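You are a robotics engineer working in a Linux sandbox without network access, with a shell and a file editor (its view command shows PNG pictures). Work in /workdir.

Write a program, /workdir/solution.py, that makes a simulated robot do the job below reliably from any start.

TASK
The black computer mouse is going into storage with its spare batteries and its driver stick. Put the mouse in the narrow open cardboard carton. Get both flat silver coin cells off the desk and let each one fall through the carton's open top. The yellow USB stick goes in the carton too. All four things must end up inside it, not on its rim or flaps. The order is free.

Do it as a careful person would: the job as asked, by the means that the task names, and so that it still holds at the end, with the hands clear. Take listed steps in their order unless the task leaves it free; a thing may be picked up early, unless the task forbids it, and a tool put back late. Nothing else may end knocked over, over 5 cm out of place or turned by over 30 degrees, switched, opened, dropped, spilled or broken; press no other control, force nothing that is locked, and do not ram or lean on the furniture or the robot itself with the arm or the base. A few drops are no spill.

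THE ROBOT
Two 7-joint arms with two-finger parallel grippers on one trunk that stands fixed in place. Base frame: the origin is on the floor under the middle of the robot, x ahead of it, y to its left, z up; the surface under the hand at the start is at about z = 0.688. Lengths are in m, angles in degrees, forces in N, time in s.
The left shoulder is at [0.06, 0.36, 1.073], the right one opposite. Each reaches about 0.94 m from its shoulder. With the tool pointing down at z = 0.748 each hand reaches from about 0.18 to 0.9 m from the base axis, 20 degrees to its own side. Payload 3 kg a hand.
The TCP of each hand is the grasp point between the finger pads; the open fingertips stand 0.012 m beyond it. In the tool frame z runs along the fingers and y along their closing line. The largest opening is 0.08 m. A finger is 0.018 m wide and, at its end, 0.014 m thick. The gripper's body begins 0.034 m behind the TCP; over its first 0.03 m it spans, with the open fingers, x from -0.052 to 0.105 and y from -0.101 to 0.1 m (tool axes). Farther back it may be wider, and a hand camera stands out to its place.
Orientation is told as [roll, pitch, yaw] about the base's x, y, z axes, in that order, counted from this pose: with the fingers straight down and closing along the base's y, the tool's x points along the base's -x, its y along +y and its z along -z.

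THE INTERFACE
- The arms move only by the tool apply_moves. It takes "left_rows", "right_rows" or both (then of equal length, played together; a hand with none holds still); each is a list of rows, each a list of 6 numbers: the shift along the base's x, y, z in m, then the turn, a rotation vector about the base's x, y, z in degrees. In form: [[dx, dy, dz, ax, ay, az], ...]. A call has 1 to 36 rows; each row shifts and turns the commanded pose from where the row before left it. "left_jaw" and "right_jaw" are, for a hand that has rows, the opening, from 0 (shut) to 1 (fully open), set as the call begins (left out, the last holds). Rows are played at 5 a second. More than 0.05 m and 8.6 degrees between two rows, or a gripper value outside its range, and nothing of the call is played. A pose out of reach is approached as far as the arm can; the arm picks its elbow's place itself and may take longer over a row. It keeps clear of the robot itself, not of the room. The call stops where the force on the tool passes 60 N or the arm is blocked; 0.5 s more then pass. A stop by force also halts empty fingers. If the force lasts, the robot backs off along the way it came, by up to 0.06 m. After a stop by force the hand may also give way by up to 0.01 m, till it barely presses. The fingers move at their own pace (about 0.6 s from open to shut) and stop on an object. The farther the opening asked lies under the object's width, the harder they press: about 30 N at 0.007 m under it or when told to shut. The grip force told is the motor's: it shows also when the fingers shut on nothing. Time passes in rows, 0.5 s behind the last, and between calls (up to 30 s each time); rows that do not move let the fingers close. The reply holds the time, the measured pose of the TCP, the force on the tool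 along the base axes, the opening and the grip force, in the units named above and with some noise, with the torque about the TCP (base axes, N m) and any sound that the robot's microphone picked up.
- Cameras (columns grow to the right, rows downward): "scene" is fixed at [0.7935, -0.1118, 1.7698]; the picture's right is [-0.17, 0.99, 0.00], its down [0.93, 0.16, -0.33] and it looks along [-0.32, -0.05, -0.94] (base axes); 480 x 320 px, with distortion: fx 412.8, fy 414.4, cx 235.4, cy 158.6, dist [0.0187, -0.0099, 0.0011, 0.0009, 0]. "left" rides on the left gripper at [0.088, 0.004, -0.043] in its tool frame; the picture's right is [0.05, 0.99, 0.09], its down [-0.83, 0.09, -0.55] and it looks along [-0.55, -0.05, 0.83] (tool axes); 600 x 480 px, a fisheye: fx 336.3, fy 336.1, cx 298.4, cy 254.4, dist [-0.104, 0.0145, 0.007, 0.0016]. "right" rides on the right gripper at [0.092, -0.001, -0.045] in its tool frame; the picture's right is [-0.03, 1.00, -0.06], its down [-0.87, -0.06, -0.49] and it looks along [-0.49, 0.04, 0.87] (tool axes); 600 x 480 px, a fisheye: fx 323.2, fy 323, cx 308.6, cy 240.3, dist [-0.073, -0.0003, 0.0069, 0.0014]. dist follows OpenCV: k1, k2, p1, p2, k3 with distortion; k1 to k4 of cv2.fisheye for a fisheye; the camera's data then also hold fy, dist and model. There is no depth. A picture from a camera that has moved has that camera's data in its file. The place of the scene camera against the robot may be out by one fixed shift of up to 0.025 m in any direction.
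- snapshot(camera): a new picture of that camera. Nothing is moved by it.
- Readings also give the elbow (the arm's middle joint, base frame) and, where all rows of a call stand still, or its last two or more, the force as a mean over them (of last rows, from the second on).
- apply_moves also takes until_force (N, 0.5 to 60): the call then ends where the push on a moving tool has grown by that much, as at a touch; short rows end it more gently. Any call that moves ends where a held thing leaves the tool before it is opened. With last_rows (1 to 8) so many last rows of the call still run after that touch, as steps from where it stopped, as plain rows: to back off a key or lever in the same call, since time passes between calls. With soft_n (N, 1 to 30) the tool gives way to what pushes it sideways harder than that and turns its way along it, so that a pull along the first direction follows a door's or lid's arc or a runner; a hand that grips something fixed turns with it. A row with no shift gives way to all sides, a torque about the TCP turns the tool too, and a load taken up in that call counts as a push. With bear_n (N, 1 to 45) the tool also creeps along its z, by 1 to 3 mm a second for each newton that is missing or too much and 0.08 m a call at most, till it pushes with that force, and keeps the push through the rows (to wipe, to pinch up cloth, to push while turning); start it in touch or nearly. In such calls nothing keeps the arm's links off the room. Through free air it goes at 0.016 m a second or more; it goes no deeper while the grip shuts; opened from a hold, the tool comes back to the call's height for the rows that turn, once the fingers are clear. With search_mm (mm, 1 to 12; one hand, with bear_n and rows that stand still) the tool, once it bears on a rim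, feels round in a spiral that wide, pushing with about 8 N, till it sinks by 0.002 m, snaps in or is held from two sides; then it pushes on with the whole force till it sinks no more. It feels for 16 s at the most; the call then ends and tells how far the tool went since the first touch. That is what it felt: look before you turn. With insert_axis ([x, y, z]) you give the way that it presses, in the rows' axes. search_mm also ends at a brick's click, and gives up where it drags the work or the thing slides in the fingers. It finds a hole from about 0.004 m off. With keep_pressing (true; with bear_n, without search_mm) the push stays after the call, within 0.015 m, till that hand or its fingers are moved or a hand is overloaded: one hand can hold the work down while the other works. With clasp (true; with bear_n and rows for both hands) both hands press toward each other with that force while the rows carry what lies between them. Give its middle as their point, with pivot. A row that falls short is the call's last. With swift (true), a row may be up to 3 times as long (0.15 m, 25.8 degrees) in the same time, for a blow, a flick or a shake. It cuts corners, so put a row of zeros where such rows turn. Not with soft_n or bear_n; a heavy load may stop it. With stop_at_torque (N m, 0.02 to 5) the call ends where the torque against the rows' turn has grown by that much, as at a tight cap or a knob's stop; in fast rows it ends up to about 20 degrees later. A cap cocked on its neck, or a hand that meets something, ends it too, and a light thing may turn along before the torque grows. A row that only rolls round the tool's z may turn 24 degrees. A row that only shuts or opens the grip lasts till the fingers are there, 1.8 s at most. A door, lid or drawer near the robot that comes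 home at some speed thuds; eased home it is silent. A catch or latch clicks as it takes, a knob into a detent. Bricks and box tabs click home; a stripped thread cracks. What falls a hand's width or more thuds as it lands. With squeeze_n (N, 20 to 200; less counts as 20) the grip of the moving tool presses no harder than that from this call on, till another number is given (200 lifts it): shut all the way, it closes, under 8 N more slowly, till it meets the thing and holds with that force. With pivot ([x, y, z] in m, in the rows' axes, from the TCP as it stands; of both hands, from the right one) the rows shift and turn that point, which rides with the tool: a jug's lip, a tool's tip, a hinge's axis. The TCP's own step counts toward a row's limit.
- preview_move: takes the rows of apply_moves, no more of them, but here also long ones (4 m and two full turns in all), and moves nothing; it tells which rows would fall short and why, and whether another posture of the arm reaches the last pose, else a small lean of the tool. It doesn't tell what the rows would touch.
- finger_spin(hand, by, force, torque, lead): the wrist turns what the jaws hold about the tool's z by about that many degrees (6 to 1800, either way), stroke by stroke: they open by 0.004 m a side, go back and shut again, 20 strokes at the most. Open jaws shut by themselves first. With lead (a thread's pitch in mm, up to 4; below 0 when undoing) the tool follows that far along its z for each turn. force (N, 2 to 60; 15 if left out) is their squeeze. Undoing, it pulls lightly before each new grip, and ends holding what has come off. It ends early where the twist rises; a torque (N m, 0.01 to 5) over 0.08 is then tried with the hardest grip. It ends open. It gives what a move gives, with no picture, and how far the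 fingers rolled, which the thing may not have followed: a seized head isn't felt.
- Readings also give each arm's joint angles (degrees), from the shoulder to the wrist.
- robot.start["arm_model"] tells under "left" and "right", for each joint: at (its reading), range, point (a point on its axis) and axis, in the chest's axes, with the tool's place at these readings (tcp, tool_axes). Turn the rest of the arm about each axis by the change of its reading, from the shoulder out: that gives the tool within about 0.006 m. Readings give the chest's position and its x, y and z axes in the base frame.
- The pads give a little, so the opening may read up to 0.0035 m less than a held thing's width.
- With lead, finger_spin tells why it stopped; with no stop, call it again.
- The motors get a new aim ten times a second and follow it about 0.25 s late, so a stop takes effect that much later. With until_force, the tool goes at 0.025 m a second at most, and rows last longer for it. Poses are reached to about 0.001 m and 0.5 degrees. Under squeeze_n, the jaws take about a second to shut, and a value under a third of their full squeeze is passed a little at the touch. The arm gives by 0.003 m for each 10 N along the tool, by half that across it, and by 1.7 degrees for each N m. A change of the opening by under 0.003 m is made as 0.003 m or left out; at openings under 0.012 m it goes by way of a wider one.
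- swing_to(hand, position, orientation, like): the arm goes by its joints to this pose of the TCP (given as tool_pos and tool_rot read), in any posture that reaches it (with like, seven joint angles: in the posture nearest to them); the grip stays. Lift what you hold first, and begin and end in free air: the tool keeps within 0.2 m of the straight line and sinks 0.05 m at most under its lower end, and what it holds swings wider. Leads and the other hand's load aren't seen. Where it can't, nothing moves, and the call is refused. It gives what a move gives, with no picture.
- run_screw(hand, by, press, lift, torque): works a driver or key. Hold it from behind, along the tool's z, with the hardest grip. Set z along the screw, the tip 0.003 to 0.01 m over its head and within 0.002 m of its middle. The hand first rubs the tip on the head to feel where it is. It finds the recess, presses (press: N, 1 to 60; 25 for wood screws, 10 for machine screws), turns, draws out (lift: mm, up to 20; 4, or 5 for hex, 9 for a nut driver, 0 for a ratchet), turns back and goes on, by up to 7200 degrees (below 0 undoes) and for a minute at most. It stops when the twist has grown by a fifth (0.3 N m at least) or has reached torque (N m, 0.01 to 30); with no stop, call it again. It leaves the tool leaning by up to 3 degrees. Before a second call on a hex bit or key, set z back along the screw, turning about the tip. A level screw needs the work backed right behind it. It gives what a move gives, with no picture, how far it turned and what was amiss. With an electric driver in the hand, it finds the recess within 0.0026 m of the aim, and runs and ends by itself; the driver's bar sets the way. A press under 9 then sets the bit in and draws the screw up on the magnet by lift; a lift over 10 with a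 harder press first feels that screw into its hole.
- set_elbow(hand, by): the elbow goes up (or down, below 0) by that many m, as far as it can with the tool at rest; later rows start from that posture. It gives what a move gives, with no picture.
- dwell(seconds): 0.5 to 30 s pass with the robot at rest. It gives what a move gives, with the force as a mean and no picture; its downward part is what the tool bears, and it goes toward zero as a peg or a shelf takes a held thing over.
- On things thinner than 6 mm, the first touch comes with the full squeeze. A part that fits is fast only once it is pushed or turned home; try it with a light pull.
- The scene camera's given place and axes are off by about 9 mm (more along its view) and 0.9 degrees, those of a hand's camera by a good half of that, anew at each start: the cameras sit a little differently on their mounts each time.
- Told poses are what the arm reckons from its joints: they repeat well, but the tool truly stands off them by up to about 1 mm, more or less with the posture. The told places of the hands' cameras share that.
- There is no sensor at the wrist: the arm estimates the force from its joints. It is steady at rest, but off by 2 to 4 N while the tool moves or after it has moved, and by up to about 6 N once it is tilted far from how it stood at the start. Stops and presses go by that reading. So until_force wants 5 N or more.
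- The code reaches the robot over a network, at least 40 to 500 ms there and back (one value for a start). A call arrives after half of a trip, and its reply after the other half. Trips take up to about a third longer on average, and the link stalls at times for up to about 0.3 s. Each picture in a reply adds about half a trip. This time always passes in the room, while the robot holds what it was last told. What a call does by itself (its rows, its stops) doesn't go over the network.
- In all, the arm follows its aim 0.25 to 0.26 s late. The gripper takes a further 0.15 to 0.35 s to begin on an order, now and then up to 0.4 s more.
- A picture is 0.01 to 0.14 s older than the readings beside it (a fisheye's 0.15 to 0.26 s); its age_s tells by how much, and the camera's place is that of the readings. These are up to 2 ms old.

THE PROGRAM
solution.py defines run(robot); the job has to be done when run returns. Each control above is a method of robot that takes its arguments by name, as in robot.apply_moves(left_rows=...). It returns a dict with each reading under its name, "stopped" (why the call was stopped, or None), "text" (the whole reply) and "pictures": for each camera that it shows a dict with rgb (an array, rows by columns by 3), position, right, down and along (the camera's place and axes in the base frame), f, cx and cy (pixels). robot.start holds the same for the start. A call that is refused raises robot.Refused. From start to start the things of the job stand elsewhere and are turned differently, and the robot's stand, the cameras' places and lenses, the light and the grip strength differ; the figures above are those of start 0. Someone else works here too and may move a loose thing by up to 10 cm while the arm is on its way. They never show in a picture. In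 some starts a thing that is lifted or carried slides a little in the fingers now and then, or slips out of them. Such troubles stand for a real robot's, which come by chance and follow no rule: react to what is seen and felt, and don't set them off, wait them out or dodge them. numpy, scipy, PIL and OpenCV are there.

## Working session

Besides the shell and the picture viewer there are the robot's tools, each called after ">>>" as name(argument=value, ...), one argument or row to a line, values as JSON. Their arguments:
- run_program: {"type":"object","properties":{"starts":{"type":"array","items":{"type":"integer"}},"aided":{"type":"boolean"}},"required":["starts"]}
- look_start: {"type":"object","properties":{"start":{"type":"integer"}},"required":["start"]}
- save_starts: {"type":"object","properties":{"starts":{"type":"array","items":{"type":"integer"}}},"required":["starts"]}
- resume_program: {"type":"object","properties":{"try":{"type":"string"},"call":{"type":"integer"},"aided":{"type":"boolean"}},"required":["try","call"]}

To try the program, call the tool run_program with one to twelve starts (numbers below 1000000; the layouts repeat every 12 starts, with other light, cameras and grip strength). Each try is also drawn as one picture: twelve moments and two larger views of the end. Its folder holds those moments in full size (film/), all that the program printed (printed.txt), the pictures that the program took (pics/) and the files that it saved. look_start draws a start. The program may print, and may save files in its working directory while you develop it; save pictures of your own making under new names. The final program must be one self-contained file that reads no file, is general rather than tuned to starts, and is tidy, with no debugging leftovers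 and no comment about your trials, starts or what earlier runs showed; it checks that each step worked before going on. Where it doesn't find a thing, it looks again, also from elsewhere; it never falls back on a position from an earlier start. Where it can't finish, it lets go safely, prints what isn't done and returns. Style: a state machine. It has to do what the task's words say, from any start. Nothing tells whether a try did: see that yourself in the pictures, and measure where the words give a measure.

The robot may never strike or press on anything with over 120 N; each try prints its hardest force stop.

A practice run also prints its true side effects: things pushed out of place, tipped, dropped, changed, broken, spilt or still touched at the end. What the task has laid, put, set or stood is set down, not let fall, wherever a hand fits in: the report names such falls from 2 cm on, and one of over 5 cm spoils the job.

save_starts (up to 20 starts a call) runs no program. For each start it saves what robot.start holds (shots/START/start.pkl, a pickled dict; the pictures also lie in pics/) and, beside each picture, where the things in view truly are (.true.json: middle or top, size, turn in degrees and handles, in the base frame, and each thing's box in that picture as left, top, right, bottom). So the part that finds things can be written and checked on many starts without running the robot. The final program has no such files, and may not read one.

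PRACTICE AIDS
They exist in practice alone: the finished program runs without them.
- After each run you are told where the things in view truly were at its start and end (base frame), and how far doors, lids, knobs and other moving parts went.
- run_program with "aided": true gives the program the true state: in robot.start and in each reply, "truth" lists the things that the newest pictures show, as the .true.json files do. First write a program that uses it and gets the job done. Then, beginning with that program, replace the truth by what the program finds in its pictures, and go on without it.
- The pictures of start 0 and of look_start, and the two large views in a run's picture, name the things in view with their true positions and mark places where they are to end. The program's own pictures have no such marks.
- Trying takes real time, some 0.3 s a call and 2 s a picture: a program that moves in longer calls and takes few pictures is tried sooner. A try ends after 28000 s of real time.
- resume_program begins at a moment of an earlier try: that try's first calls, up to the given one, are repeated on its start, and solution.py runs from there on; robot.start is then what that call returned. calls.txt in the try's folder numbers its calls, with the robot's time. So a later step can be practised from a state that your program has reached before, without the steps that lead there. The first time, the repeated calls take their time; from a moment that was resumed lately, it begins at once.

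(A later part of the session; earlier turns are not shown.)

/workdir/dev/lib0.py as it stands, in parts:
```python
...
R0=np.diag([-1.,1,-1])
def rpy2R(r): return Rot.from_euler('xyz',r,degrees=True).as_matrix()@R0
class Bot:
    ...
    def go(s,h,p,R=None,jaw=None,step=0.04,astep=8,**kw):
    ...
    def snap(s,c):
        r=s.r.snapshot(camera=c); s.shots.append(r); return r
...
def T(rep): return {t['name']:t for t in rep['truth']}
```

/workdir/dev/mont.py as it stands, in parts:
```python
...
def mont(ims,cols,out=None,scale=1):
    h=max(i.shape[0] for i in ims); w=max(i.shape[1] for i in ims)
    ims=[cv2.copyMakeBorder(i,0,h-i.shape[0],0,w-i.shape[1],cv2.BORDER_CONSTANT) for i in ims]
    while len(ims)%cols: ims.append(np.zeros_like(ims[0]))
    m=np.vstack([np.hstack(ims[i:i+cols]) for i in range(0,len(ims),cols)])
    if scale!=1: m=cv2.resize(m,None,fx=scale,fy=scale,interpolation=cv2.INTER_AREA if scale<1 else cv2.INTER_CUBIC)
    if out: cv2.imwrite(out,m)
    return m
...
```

View /workdir/dev/a.png

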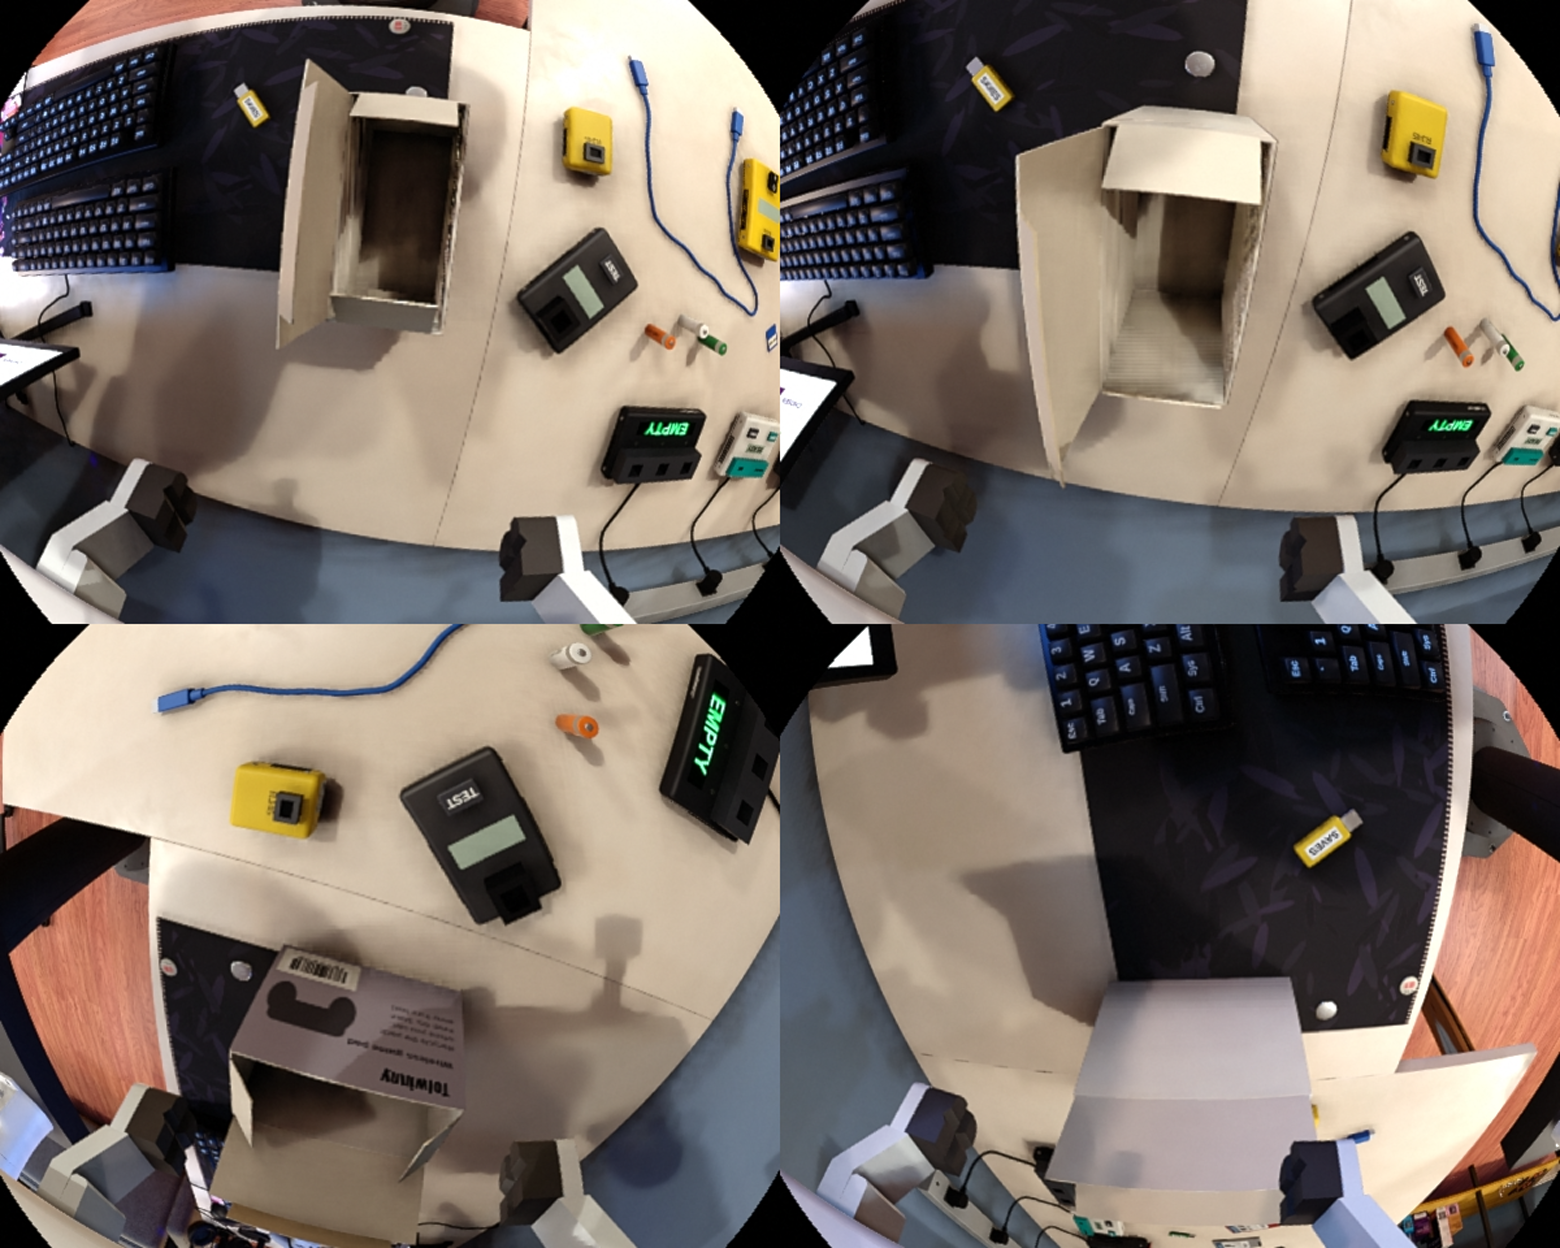

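View /workdir/dev/b.png

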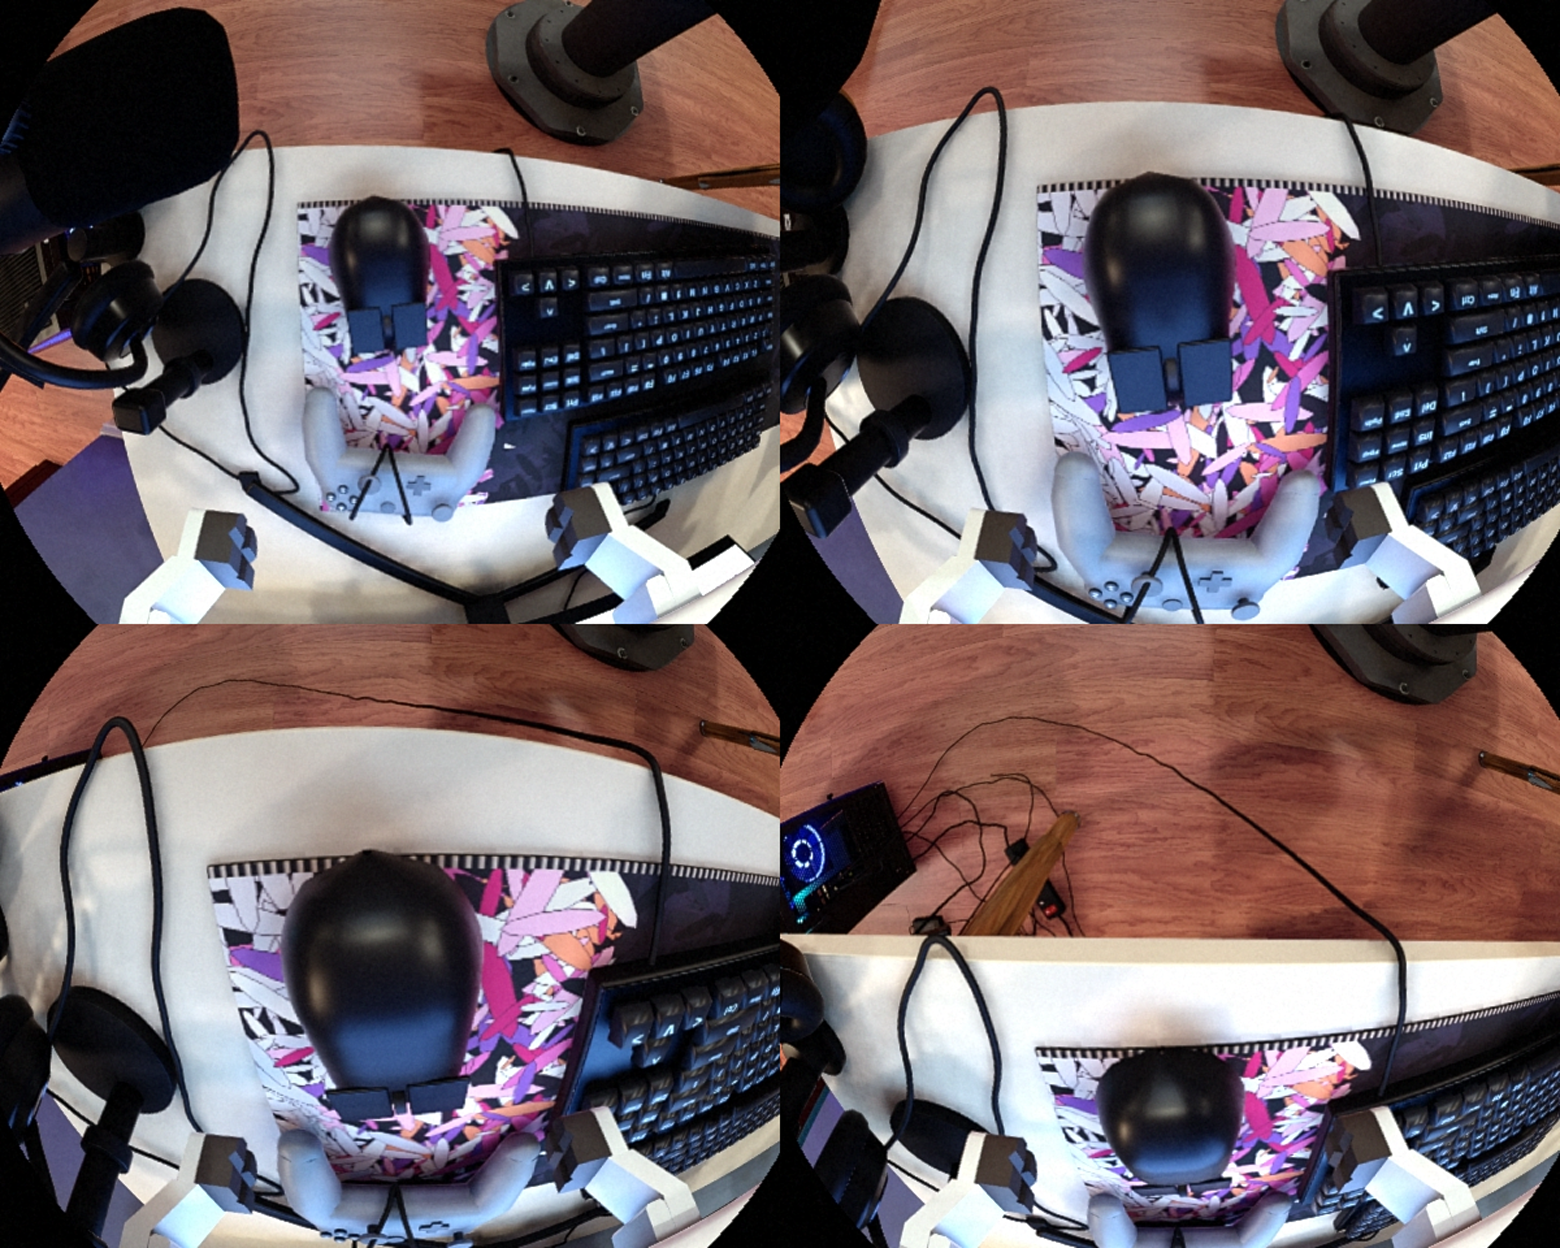

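```bash
cd /workdir; cat > dev/crop.py <<'E'
import cv2,numpy as np,sys
def crop(im,x0,y0,x1,y1,k,grid=20):
    c=cv2.resize(im[y0:y1,x0:x1],None,fx=k,fy=k,interpolation=cv2.INTER_CUBIC)
    for x in range((x0//grid+1)*grid,x1,grid):
        X=int((x-x0+.5)*k); cv2.putText(c,str(x),(X-12,12),0,.4,(0,255,0),1)
        for y in range((y0//grid+1)*grid,y1,grid):
            Y=int((y-y0+.5)*k); cv2.drawMarker(c,(X,Y),(0,255,0),cv2.MARKER_CROSS,5,1)
    for y in range((y0//grid+1)*grid,y1,grid):
        cv2.putText(c,str(y),(0,int((y-y0+.5)*k)+4),0,.4,(0,255,0),1)
    return c
E
python3 - <<'E'
import sys; sys.path.insert(0,'/workdir/dev')
from crop import *; from mont import mont
d='/workdir/runs/002_start0/pics/'
mont([crop(cv2.imread(d+'002_left.png'),200,35,380,275,4),crop(cv2.imread(d+'004_left.png'),170,70,395,385,3),crop(cv2.imread(d+'010_left.png'),150,235,370,480,4),crop(cv2.imread(d+'013_left.png'),195,260,425,480,4)],2,'/workdir/dev/a.png')
E
```

```text
(no output)
```

View /workdir/dev/a.png

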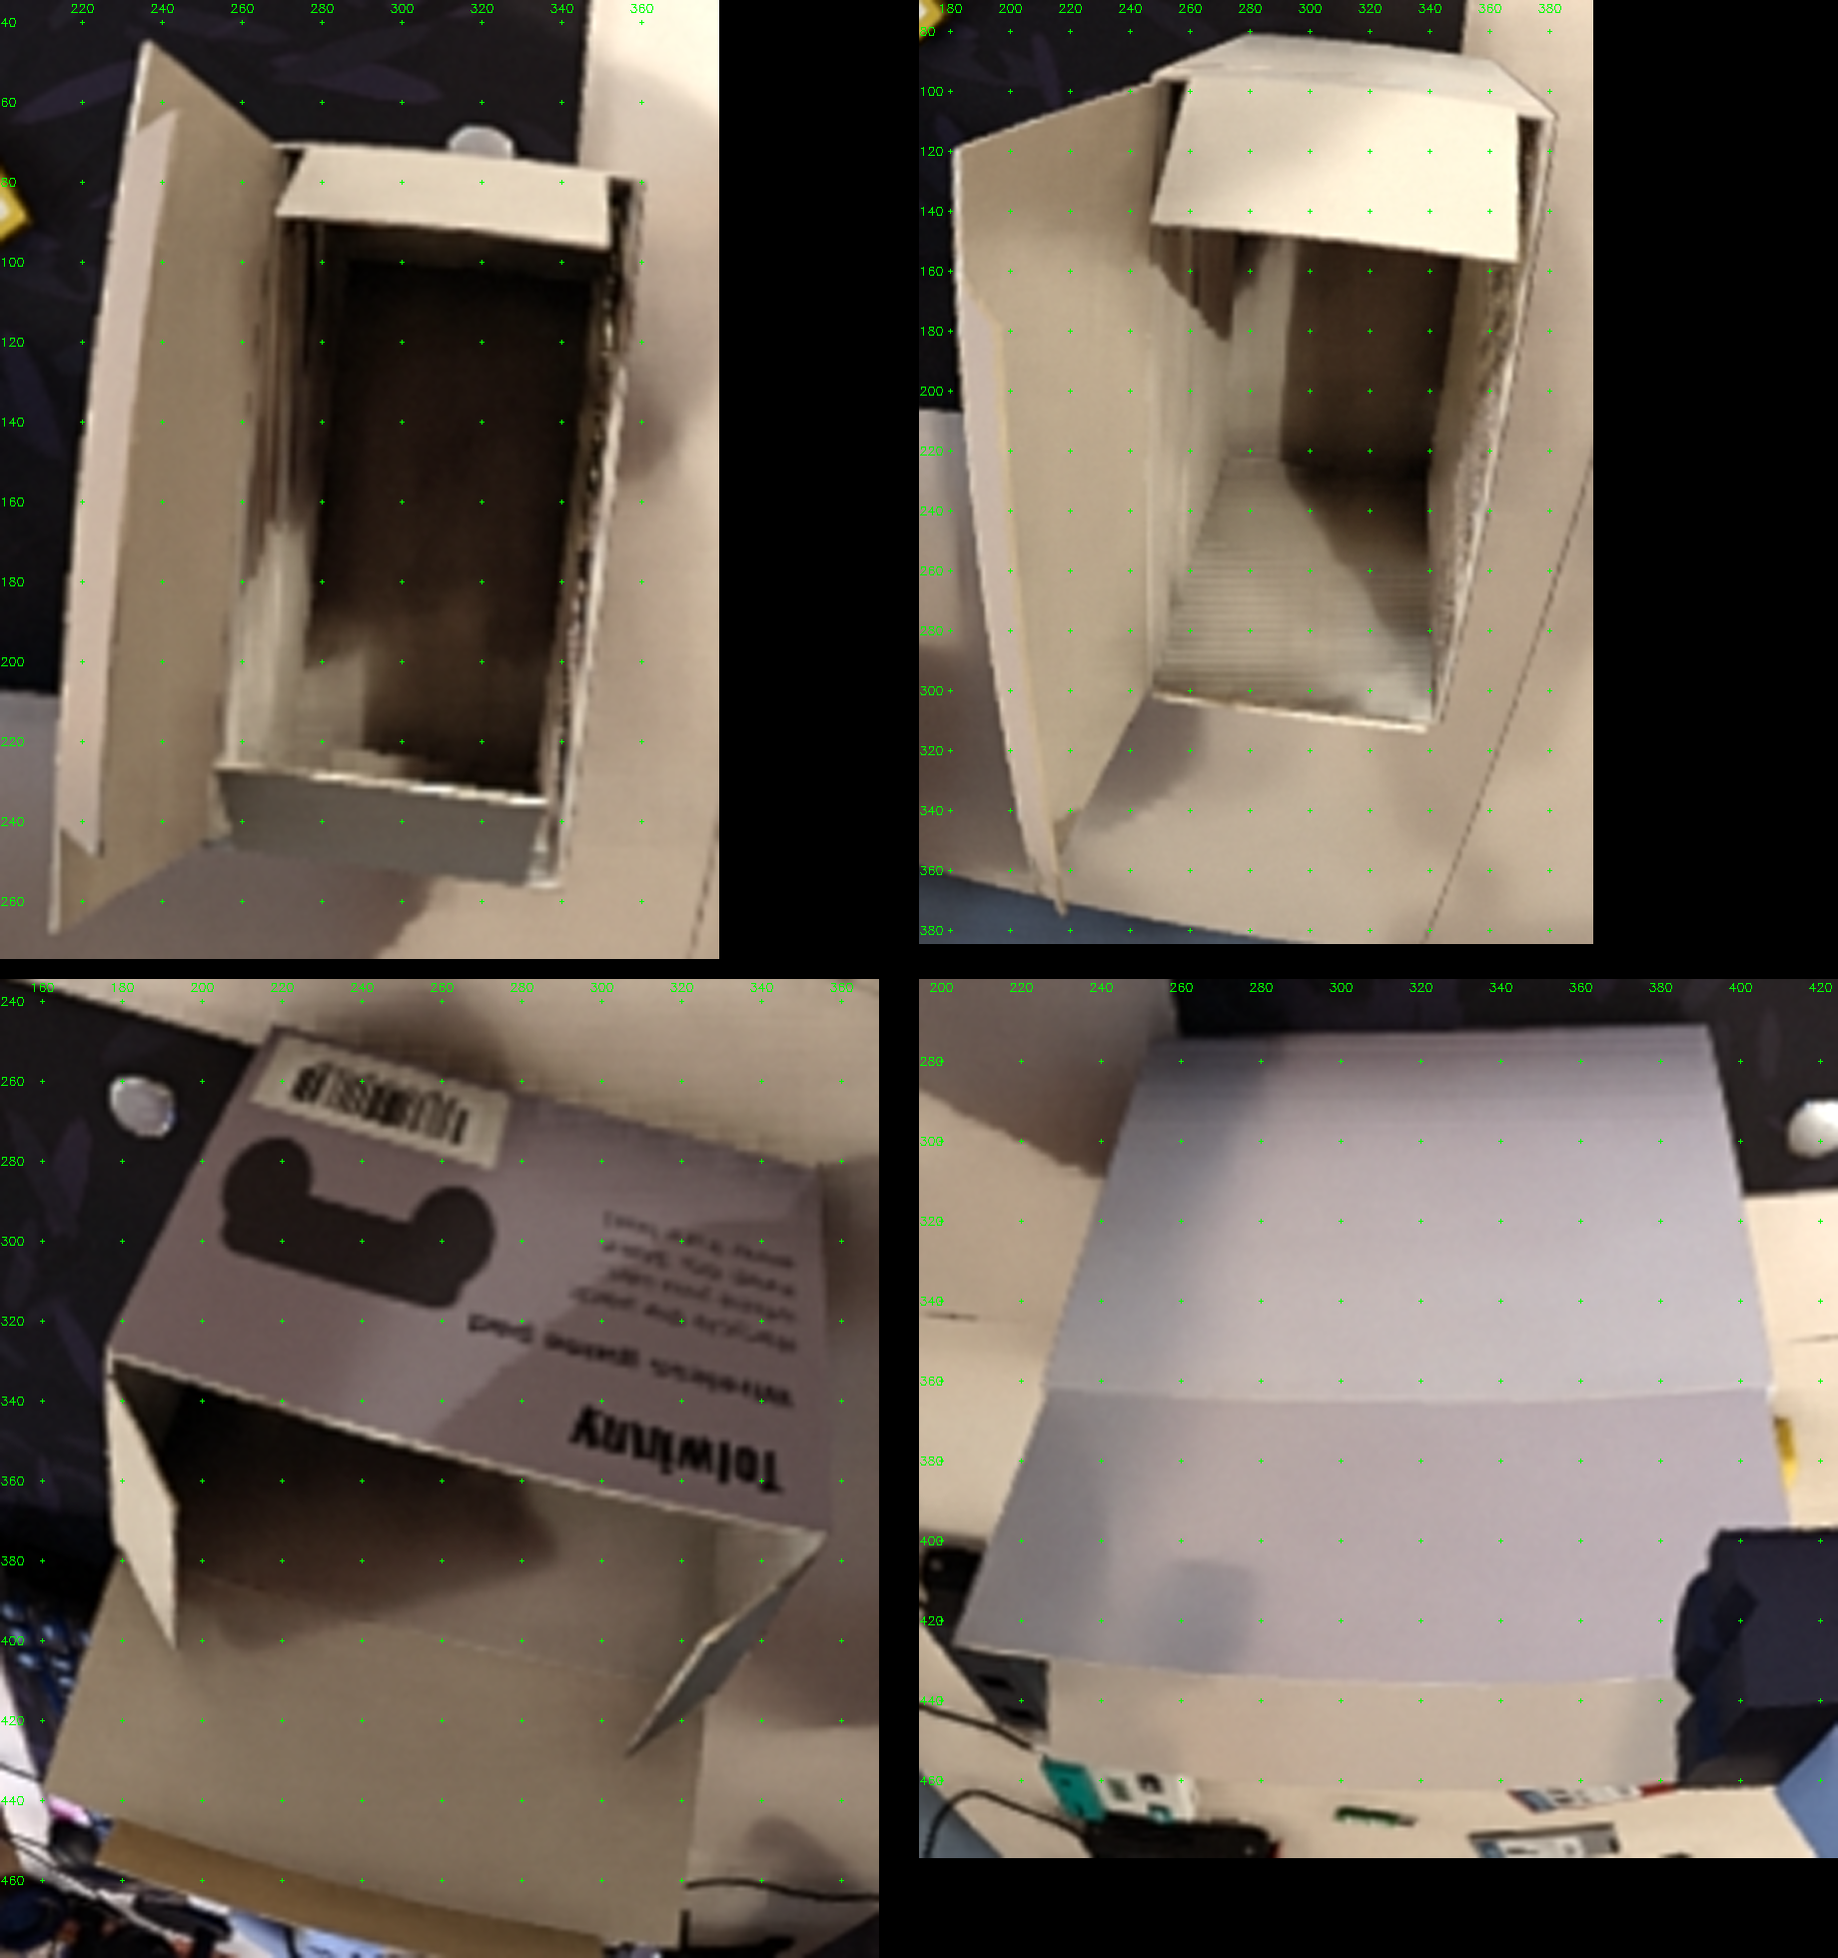

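```bash
cd /workdir; cat > dev/cam0.py <<'E'
import numpy as np, cv2, json, glob
from scipy.spatial.transform import Rotation as Rot
from scipy.optimize import least_squares
def loadpic(f):
    d=json.load(open(f[:-4]+'.json')); d['rgb']=cv2.imread(f)[:,:,::-1].copy(); return d
class View:
    def __init__(s,pic):
        s.rgb=pic['rgb']; s.p0=np.array(pic['position'],float)
        u,_,vt=np.linalg.svd(np.array([pic['right'],pic['down'],pic['along']],float).T); s.R0=u@vt
        s.f=np.array([pic['f'],pic.get('fy',pic['f'])]); s.c=np.array([pic['cx'],pic['cy']]); s.k=np.array(pic['dist'])[:4]
        s.set(np.zeros(6))
    def set(s,x): s.p=s.p0+s.R0@x[:3]; s.R=s.R0@Rot.from_rotvec(x[3:6]).as_matrix()
    def dist(s,t): t2=t*t; k=s.k; return t*(1+t2*(k[0]+t2*(k[1]+t2*(k[2]+t2*k[3]))))
    def proj(s,P):
        q=(np.asarray(P)-s.p)@s.R; r=np.hypot(q[...,0],q[...,1])+1e-12
        return q[...,:2]*(s.dist(np.arctan2(r,q[...,2]))/r)[...,None]*s.f+s.c
    def local(s,uv):
        m=(np.asarray(uv,float)-s.c)/s.f; r=np.linalg.norm(m,axis=-1)+1e-12
        tt=np.linspace(0,1.5,600); t=np.interp(r,s.dist(tt),tt)
        return np.concatenate([m*(np.sin(t)/r)[...,None],np.cos(t)[...,None]],-1)
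    def ray(s,uv): return s.local(uv)@s.R.T
def tri(obs):
    A=np.zeros((3,3)); b=np.zeros(3)
    for v,uv in obs:
        d=v.ray(uv); M=np.eye(3)-np.outer(d,d); A+=M; b+=M@v.p
    P=np.linalg.solve(A,b); return P,[float(np.round(np.linalg.norm(v.proj(P)-uv),1)) for v,uv in obs]
def calib(views,verbose=True):
    sift=cv2.SIFT_create(1500,contrastThreshold=0.02)
    for v in views:
        k,d=sift.detectAndCompute(cv2.cvtColor(v.rgb,cv2.COLOR_RGB2GRAY),None)
        v.kp=v.local(np.array([a.pt for a in k])); v.des=d
    pairs=[]; bf=cv2.BFMatcher()
    def epi(a,b,la,lb):
        ra=la@a.R.T; rb=lb@b.R.T; t=b.p-a.p; t/=np.linalg.norm(t)
        na=np.cross(t,ra); nb=np.cross(t,rb)
        return (na*rb).sum(1)/np.sqrt((na**2).sum(1)+(nb**2).sum(1))*a.f[0]
    for i,a in enumerate(views):
        for b in views[i+1:]:
            m=[(p.queryIdx,p.trainIdx) for p,q in bf.knnMatch(a.des,b.des,2) if p.distance<0.75*q.distance]
            if len(m)<5: continue
            m=np.array(m); la=a.kp[m[:,0]]; lb=b.kp[m[:,1]]
            ok=(abs(epi(a,b,la,lb))<10)&(np.linalg.norm(la-lb,axis=1)>0.02)
            if ok.sum()>3: pairs.append((a,b,la[ok],lb[ok]))
    def res(x):
        for v in views: v.set(x)
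        return np.concatenate([epi(*p) for p in pairs]+[x/np.array([.004]*3+[.007]*3)*.5])
    x=np.zeros(6)
    for fs in(3,0.5): r=least_squares(res,x,loss='cauchy',f_scale=fs,x_scale=0.001); x=r.x
    e=res(x)
    if verbose: print([len(p[2]) for p in pairs],np.round(x[:3]*1e3,1),np.round(np.degrees(x[3:]),2),np.median(abs(e)),np.round(np.sqrt(np.diag(np.linalg.inv(r.jac.T@r.jac)))*500,2))
    return x
E
python3 - <<'E'
import sys; sys.path.insert(0,'/workdir/dev')
from cam0 import *
d='/workdir/runs/002_start0/pics/'
V={int(f[-12:-9]):View(loadpic(f)) for f in sorted(glob.glob(d+'*left.png'))}
calib(list(V.values()))
pts={'lid_near':{2:(236.5,45),4:(182,119)},'lid_far':{2:(213,268),13:(203,426)},
'rim_near_lid':{2:(268,70.5),4:(247.5,95),13:(408.5,361)},'rim_near_front':{2:(361,80),4:(383,108),10:(176,328)},
'rim_far_lid':{2:(251,246),13:(225.5,361),4:(246,301)},'rim_far_front':{2:(340,256),4:(344,311),10:(356.5,373)},
'flapN_lid':{2:(268.5,88),4:(247,144),10:(193.5,402)},'flapN_front':{2:(352.5,97),4:(370,157),10:(193.5,366)},
'flapF_lid':{2:(254,226),10:(306,429),4:(250,301)},'flapF_front':{2:(336.5,235),10:(325.5,400),4:(339,313)},
'tuck_near':{2:(243.5,62.5),4:(197,179)},'tuck_far':{2:(224,249),4:(218,374)},
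'foot_near_lid':{4:(280,81),13:(392,271)},'foot_near_front':{4:(361,90),10:(218,246)}}
Rc=Rot.from_euler('z',178,degrees=True).as_matrix()
for n,o in pts.items():
    P,e=tri([(V[k],np.array(uv)) for k,uv in o.items()]); print(n,np.round((P-[.673,.11,.691])@Rc*1000,1),e)
V={int(f[-13:-10]):View(loadpic(f)) for f in sorted(glob.glob(d+'*right.png'))}
calib(list(V.values()))
from crop import *; from mont import mont
g=lambda k:((V[k].rgb[:,:,::-1]/255.)**.55*255).astype(np.uint8)
mont([crop(g(15),240,135,345,285,6,10),crop(g(18),220,120,365,335,4),crop(g(20),205,160,385,395,4),crop(g(25),180,290,385,425,4)],2,'/workdir/dev/a.png')
E
```

```text
[66, 53, 32, 11, 18, 55, 21, 24, 28, 65, 15, 12, 14, 26, 11] [ 9.3 -3.1  1.3] [-0.04 -0.4   0.09] 0.8065696934000628 [0.46 0.41 0.95 0.84 1.16 1.56]
lid_near [ 68.7  38.2 176.9] [0.5, 0.8]
lid_far [-68.1  38.8 176.4] [1.3, 1.1]
rim_near_lid [ 69.5  30.1 112.2] [0.7, 0.3, 0.9]
rim_near_front [ 69.8 -39.8 112.5] [0.9, 0.8, 0.5]
rim_far_lid [-69.7  29.7 111.2] [1.4, 0.8, 0.9]
rim_far_front [-68.  -39.3 111.9] [0.4, 0.5, 0.2]
flapN_lid [ 49.   23.3 136.8] [0.6, 1.1, 0.2]
flapN_front [ 48.5 -33.1 136.2] [0.6, 0.9, 0.2]
flapF_lid [-47.5  22.5 136. ] [0.8, 0.3, 1.3]
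flapF_front [-46.9 -32.6 137.1] [0.8, 0.2, 1.0]
tuck_near [ 51.7  27.7 190.8] [0.2, 0.3]
tuck_far [-50.6  28.2 190.5] [0.4, 0.4]
foot_near_lid [69.9 29.3 -2.2] [0.4, 0.4]
foot_near_front [ 70.1 -39.1  -2. ] [0.2, 0.2]
[81, 53, 29, 5, 41, 262, 81, 22, 51, 159, 26, 74, 115, 65, 5] [-2.2 -1.5  0.2] [-0.1   0.56 -0.49] 0.3181162056678085 [0.14 0.19 0.39 0.48 0.48 0.54]
```

View /workdir/dev/a.png

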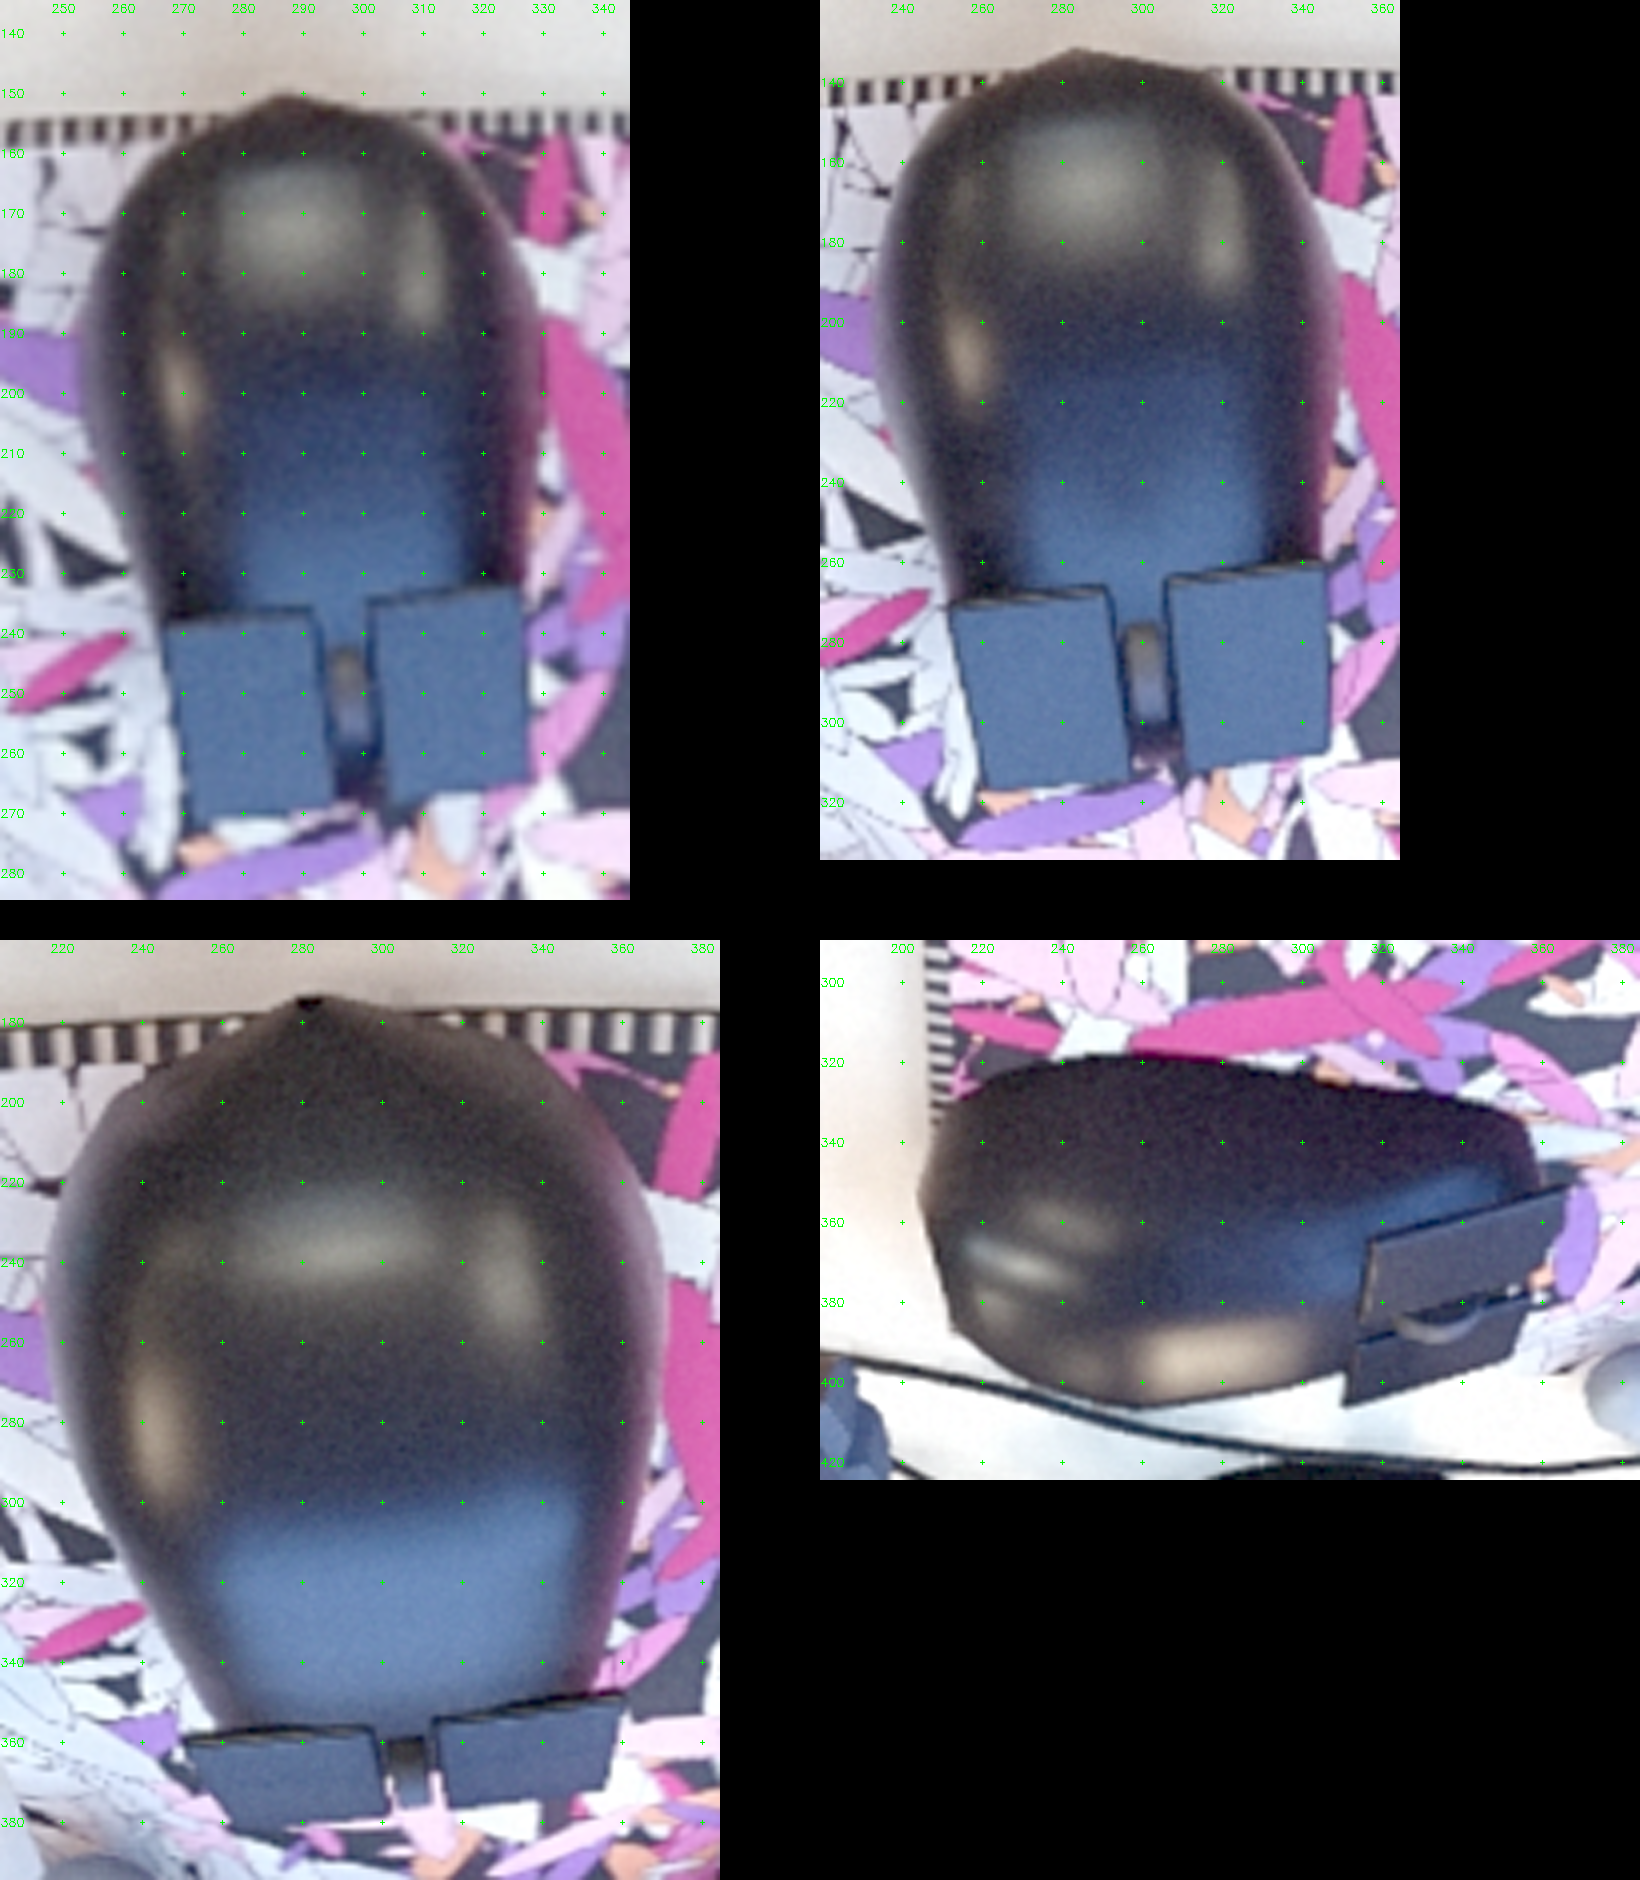

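```bash
cd /workdir; python3 - <<'E'
import sys; sys.path.insert(0,'/workdir/dev')
from cam0 import *
d='/workdir/runs/002_start0/pics/'
V={int(f[-13:-10]):View(loadpic(f)) for f in sorted(glob.glob(d+'*right.png'))}
calib(list(V.values()))
pts={'tail':{15:(287.5,150.3),18:(284,131.5),20:(282,173),25:(204,352)},
'btnR_rear':{15:(266,238),18:(251.5,270),20:(250,359),25:(310,406)},
'btnL_rear':{15:(327,232),18:(346.5,260),20:(360.5,348),25:(316,365)},
'btnR_front':{15:(270,272),18:(260,318),20:(262,380),25:(353,394)},
'btnL_front':{15:(328,265),18:(347.5,307),20:(357,373),25:(366.5,350)}}
Rc=Rot.from_euler('z',4,degrees=True).as_matrix(); c=np.array([.517,-.54,.691])
for n,o in pts.items():
    P,e=tri([(V[k],np.array(uv)) for k,uv in o.items()]); print(n,np.round((P-c)@Rc*1000,1),e)
def onz(v,uv,z):
    r=v.ray(np.array(uv)); return np.round((v.p+r*(z+.691-v.p[2])/r[2]-c)@Rc*1000,1)
for uv in [(233,195),(349.5,190),(240,235),(349,230),(250,266),(346,258),(240,160),(338,160),(255,145),(322,142)]: print(uv,onz(V[18],uv,.005),onz(V[18],uv,.015))
for uv in [(215,330),(225,322),(250,318),(280,320),(320,327),(345,331),(355,336)]: print(uv,onz(V[25],uv,.002))
E
cat dev/lib0.py > solution.py; cat >> solution.py <<'E'
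def lookat(camp,tgt,up,cam):
    # tool pose that puts camera at camp looking at tgt
    z=np.array(tgt)-camp; z/=np.linalg.norm(z); x=np.cross(up,z); x/=np.linalg.norm(x); y=np.cross(z,x)
    R=np.array([x,y,z]).T@cam[1].T
    return np.array(camp)-R@cam[0],R
def run(robot):
    b=Bot(robot); t=T(robot.start)
    c=t['open game pad carton']; m=t['mouse']; z0=c['foot_top_z'][0]
    # look at the right gripper with the left camera
    b.go('right',[0.5,-0.15,0.98],rpy2R([0,0,90]))
    b.go('left',[0.5,0.05,0.93],Rot.from_euler('x',-50,degrees=True).as_matrix()@rpy2R([0,0,-90])); b.go('left',[0.5,0.03,1.05]); robot.dwell(seconds=0.5); b.snap('left')
    b.go('left',[0.56,0.03,1.03]); robot.dwell(seconds=0.5); b.snap('left')
    b.go('right',[0.5,-0.15,0.98],jaw=0); robot.dwell(seconds=1); b.snap('left')
    b.go('left',[0.5,0.08,1.05]); b.go('right',[0.5,-0.15,0.98],rpy2R([0,0,0]),jaw=1); robot.dwell(seconds=0.5); b.snap('left')
    b.go('left',[0.5,0.2,1.15]); robot.dwell(seconds=0.5); b.snap('left')
    b.go('right',[0.45,-0.35,1.05])
    b.go('left',[0.55,0.1,1.05],rpy2R([0,0,0]))
    cc=np.array(c['centre']); cc[1]+=0.005
    for n,yaw in(('usb stick',37),('old coin cell',0)):
        p=np.array(t[n]['centre'])
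        b.go('left',[p[0],p[1],1.0],rpy2R([0,0,yaw]),jaw=0.45)
        b.go('left',[p[0],p[1],z0+0.025],step=0.03)
        b.go('left',[p[0],p[1],z0+0.000],step=0.002,until_force=6); print(b.last['left_tool_pos'])
        b.snap('left')
        r=robot.apply_moves(left_rows=[[0]*6]*6,left_jaw=0,squeeze_n=20); print(r['text'])
        b.go('left',[p[0],p[1],1.0]); b.snap('left')
        b.go('left',[cc[0],cc[1],1.0],rpy2R([0,0,-90]))
        b.go('left',[cc[0],cc[1],z0+0.17])
        r=robot.apply_moves(left_rows=[[0]*6]*6,left_jaw=0.5); print(r['text'][-200:])
        b.go('left',[cc[0],cc[1],1.0]);
    b.go('left',[cc[0]+0.06,cc[1],0.95],rpy2R([0,0,0])); robot.dwell(seconds=0.5); b.snap('left')
E
```

```text
[81, 53, 29, 5, 41, 262, 81, 22, 51, 159, 26, 74, 115, 65, 5] [-2.2 -1.5  0.2] [-0.1   0.56 -0.49] 0.3181162056678085 [0.14 0.19 0.39 0.48 0.48 0.54]
tail [-55.2  -0.3   2.4] [0.8, 0.6, 1.0, 0.2]
btnR_rear [ 18.1 -25.5  28.7] [0.6, 0.3, 0.4, 0.5]
btnL_rear [18.3 24.5 29.2] [0.5, 1.0, 0.5, 1.4]
btnR_front [ 50.1 -26.9  18.5] [0.8, 0.3, 0.6, 0.8]
btnL_front [49.5 24.5 19.5] [0.9, 0.6, 2.3, 1.6]
(233, 195) [-21.6 -34.2   5. ] [-21.7 -32.4  15. ]
(349.5, 190) [-16.6  33.7   5. ] [-16.9  31.8  15. ]
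(240, 235) [  2.3 -33.1   5. ] [  1.  -31.4  15. ]
(349, 230) [ 7.  31.1  5. ] [ 5.4 29.4 15. ]
(250, 266) [ 21.6 -29.9   5. ] [ 19.2 -28.3  15. ]
(346, 258) [23.7 27.8  5. ] [21.2 26.3 15. ]
(240, 160) [-41.5 -27.7   5. ] [-40.5 -26.3  15. ]
(338, 160) [-34.8  28.8   5. ] [-34.1  27.2  15. ]
(255, 145) [-49.1 -18.1   5. ] [-47.7 -17.1  15. ]
(322, 142) [-46.3  20.7   5. ] [-45.1  19.6  15. ]
(215, 330) [-44.4  22.8   2. ]
(225, 322) [-37.1  30.8   2. ]
(250, 318) [-21.2  35.5   2. ]
(280, 320) [-3.1 34.8  2. ]
(320, 327) [21.8 29.3  2. ]
(345, 331) [38.3 25.4  2. ]
(355, 336) [45.8 20.4  2. ]
```

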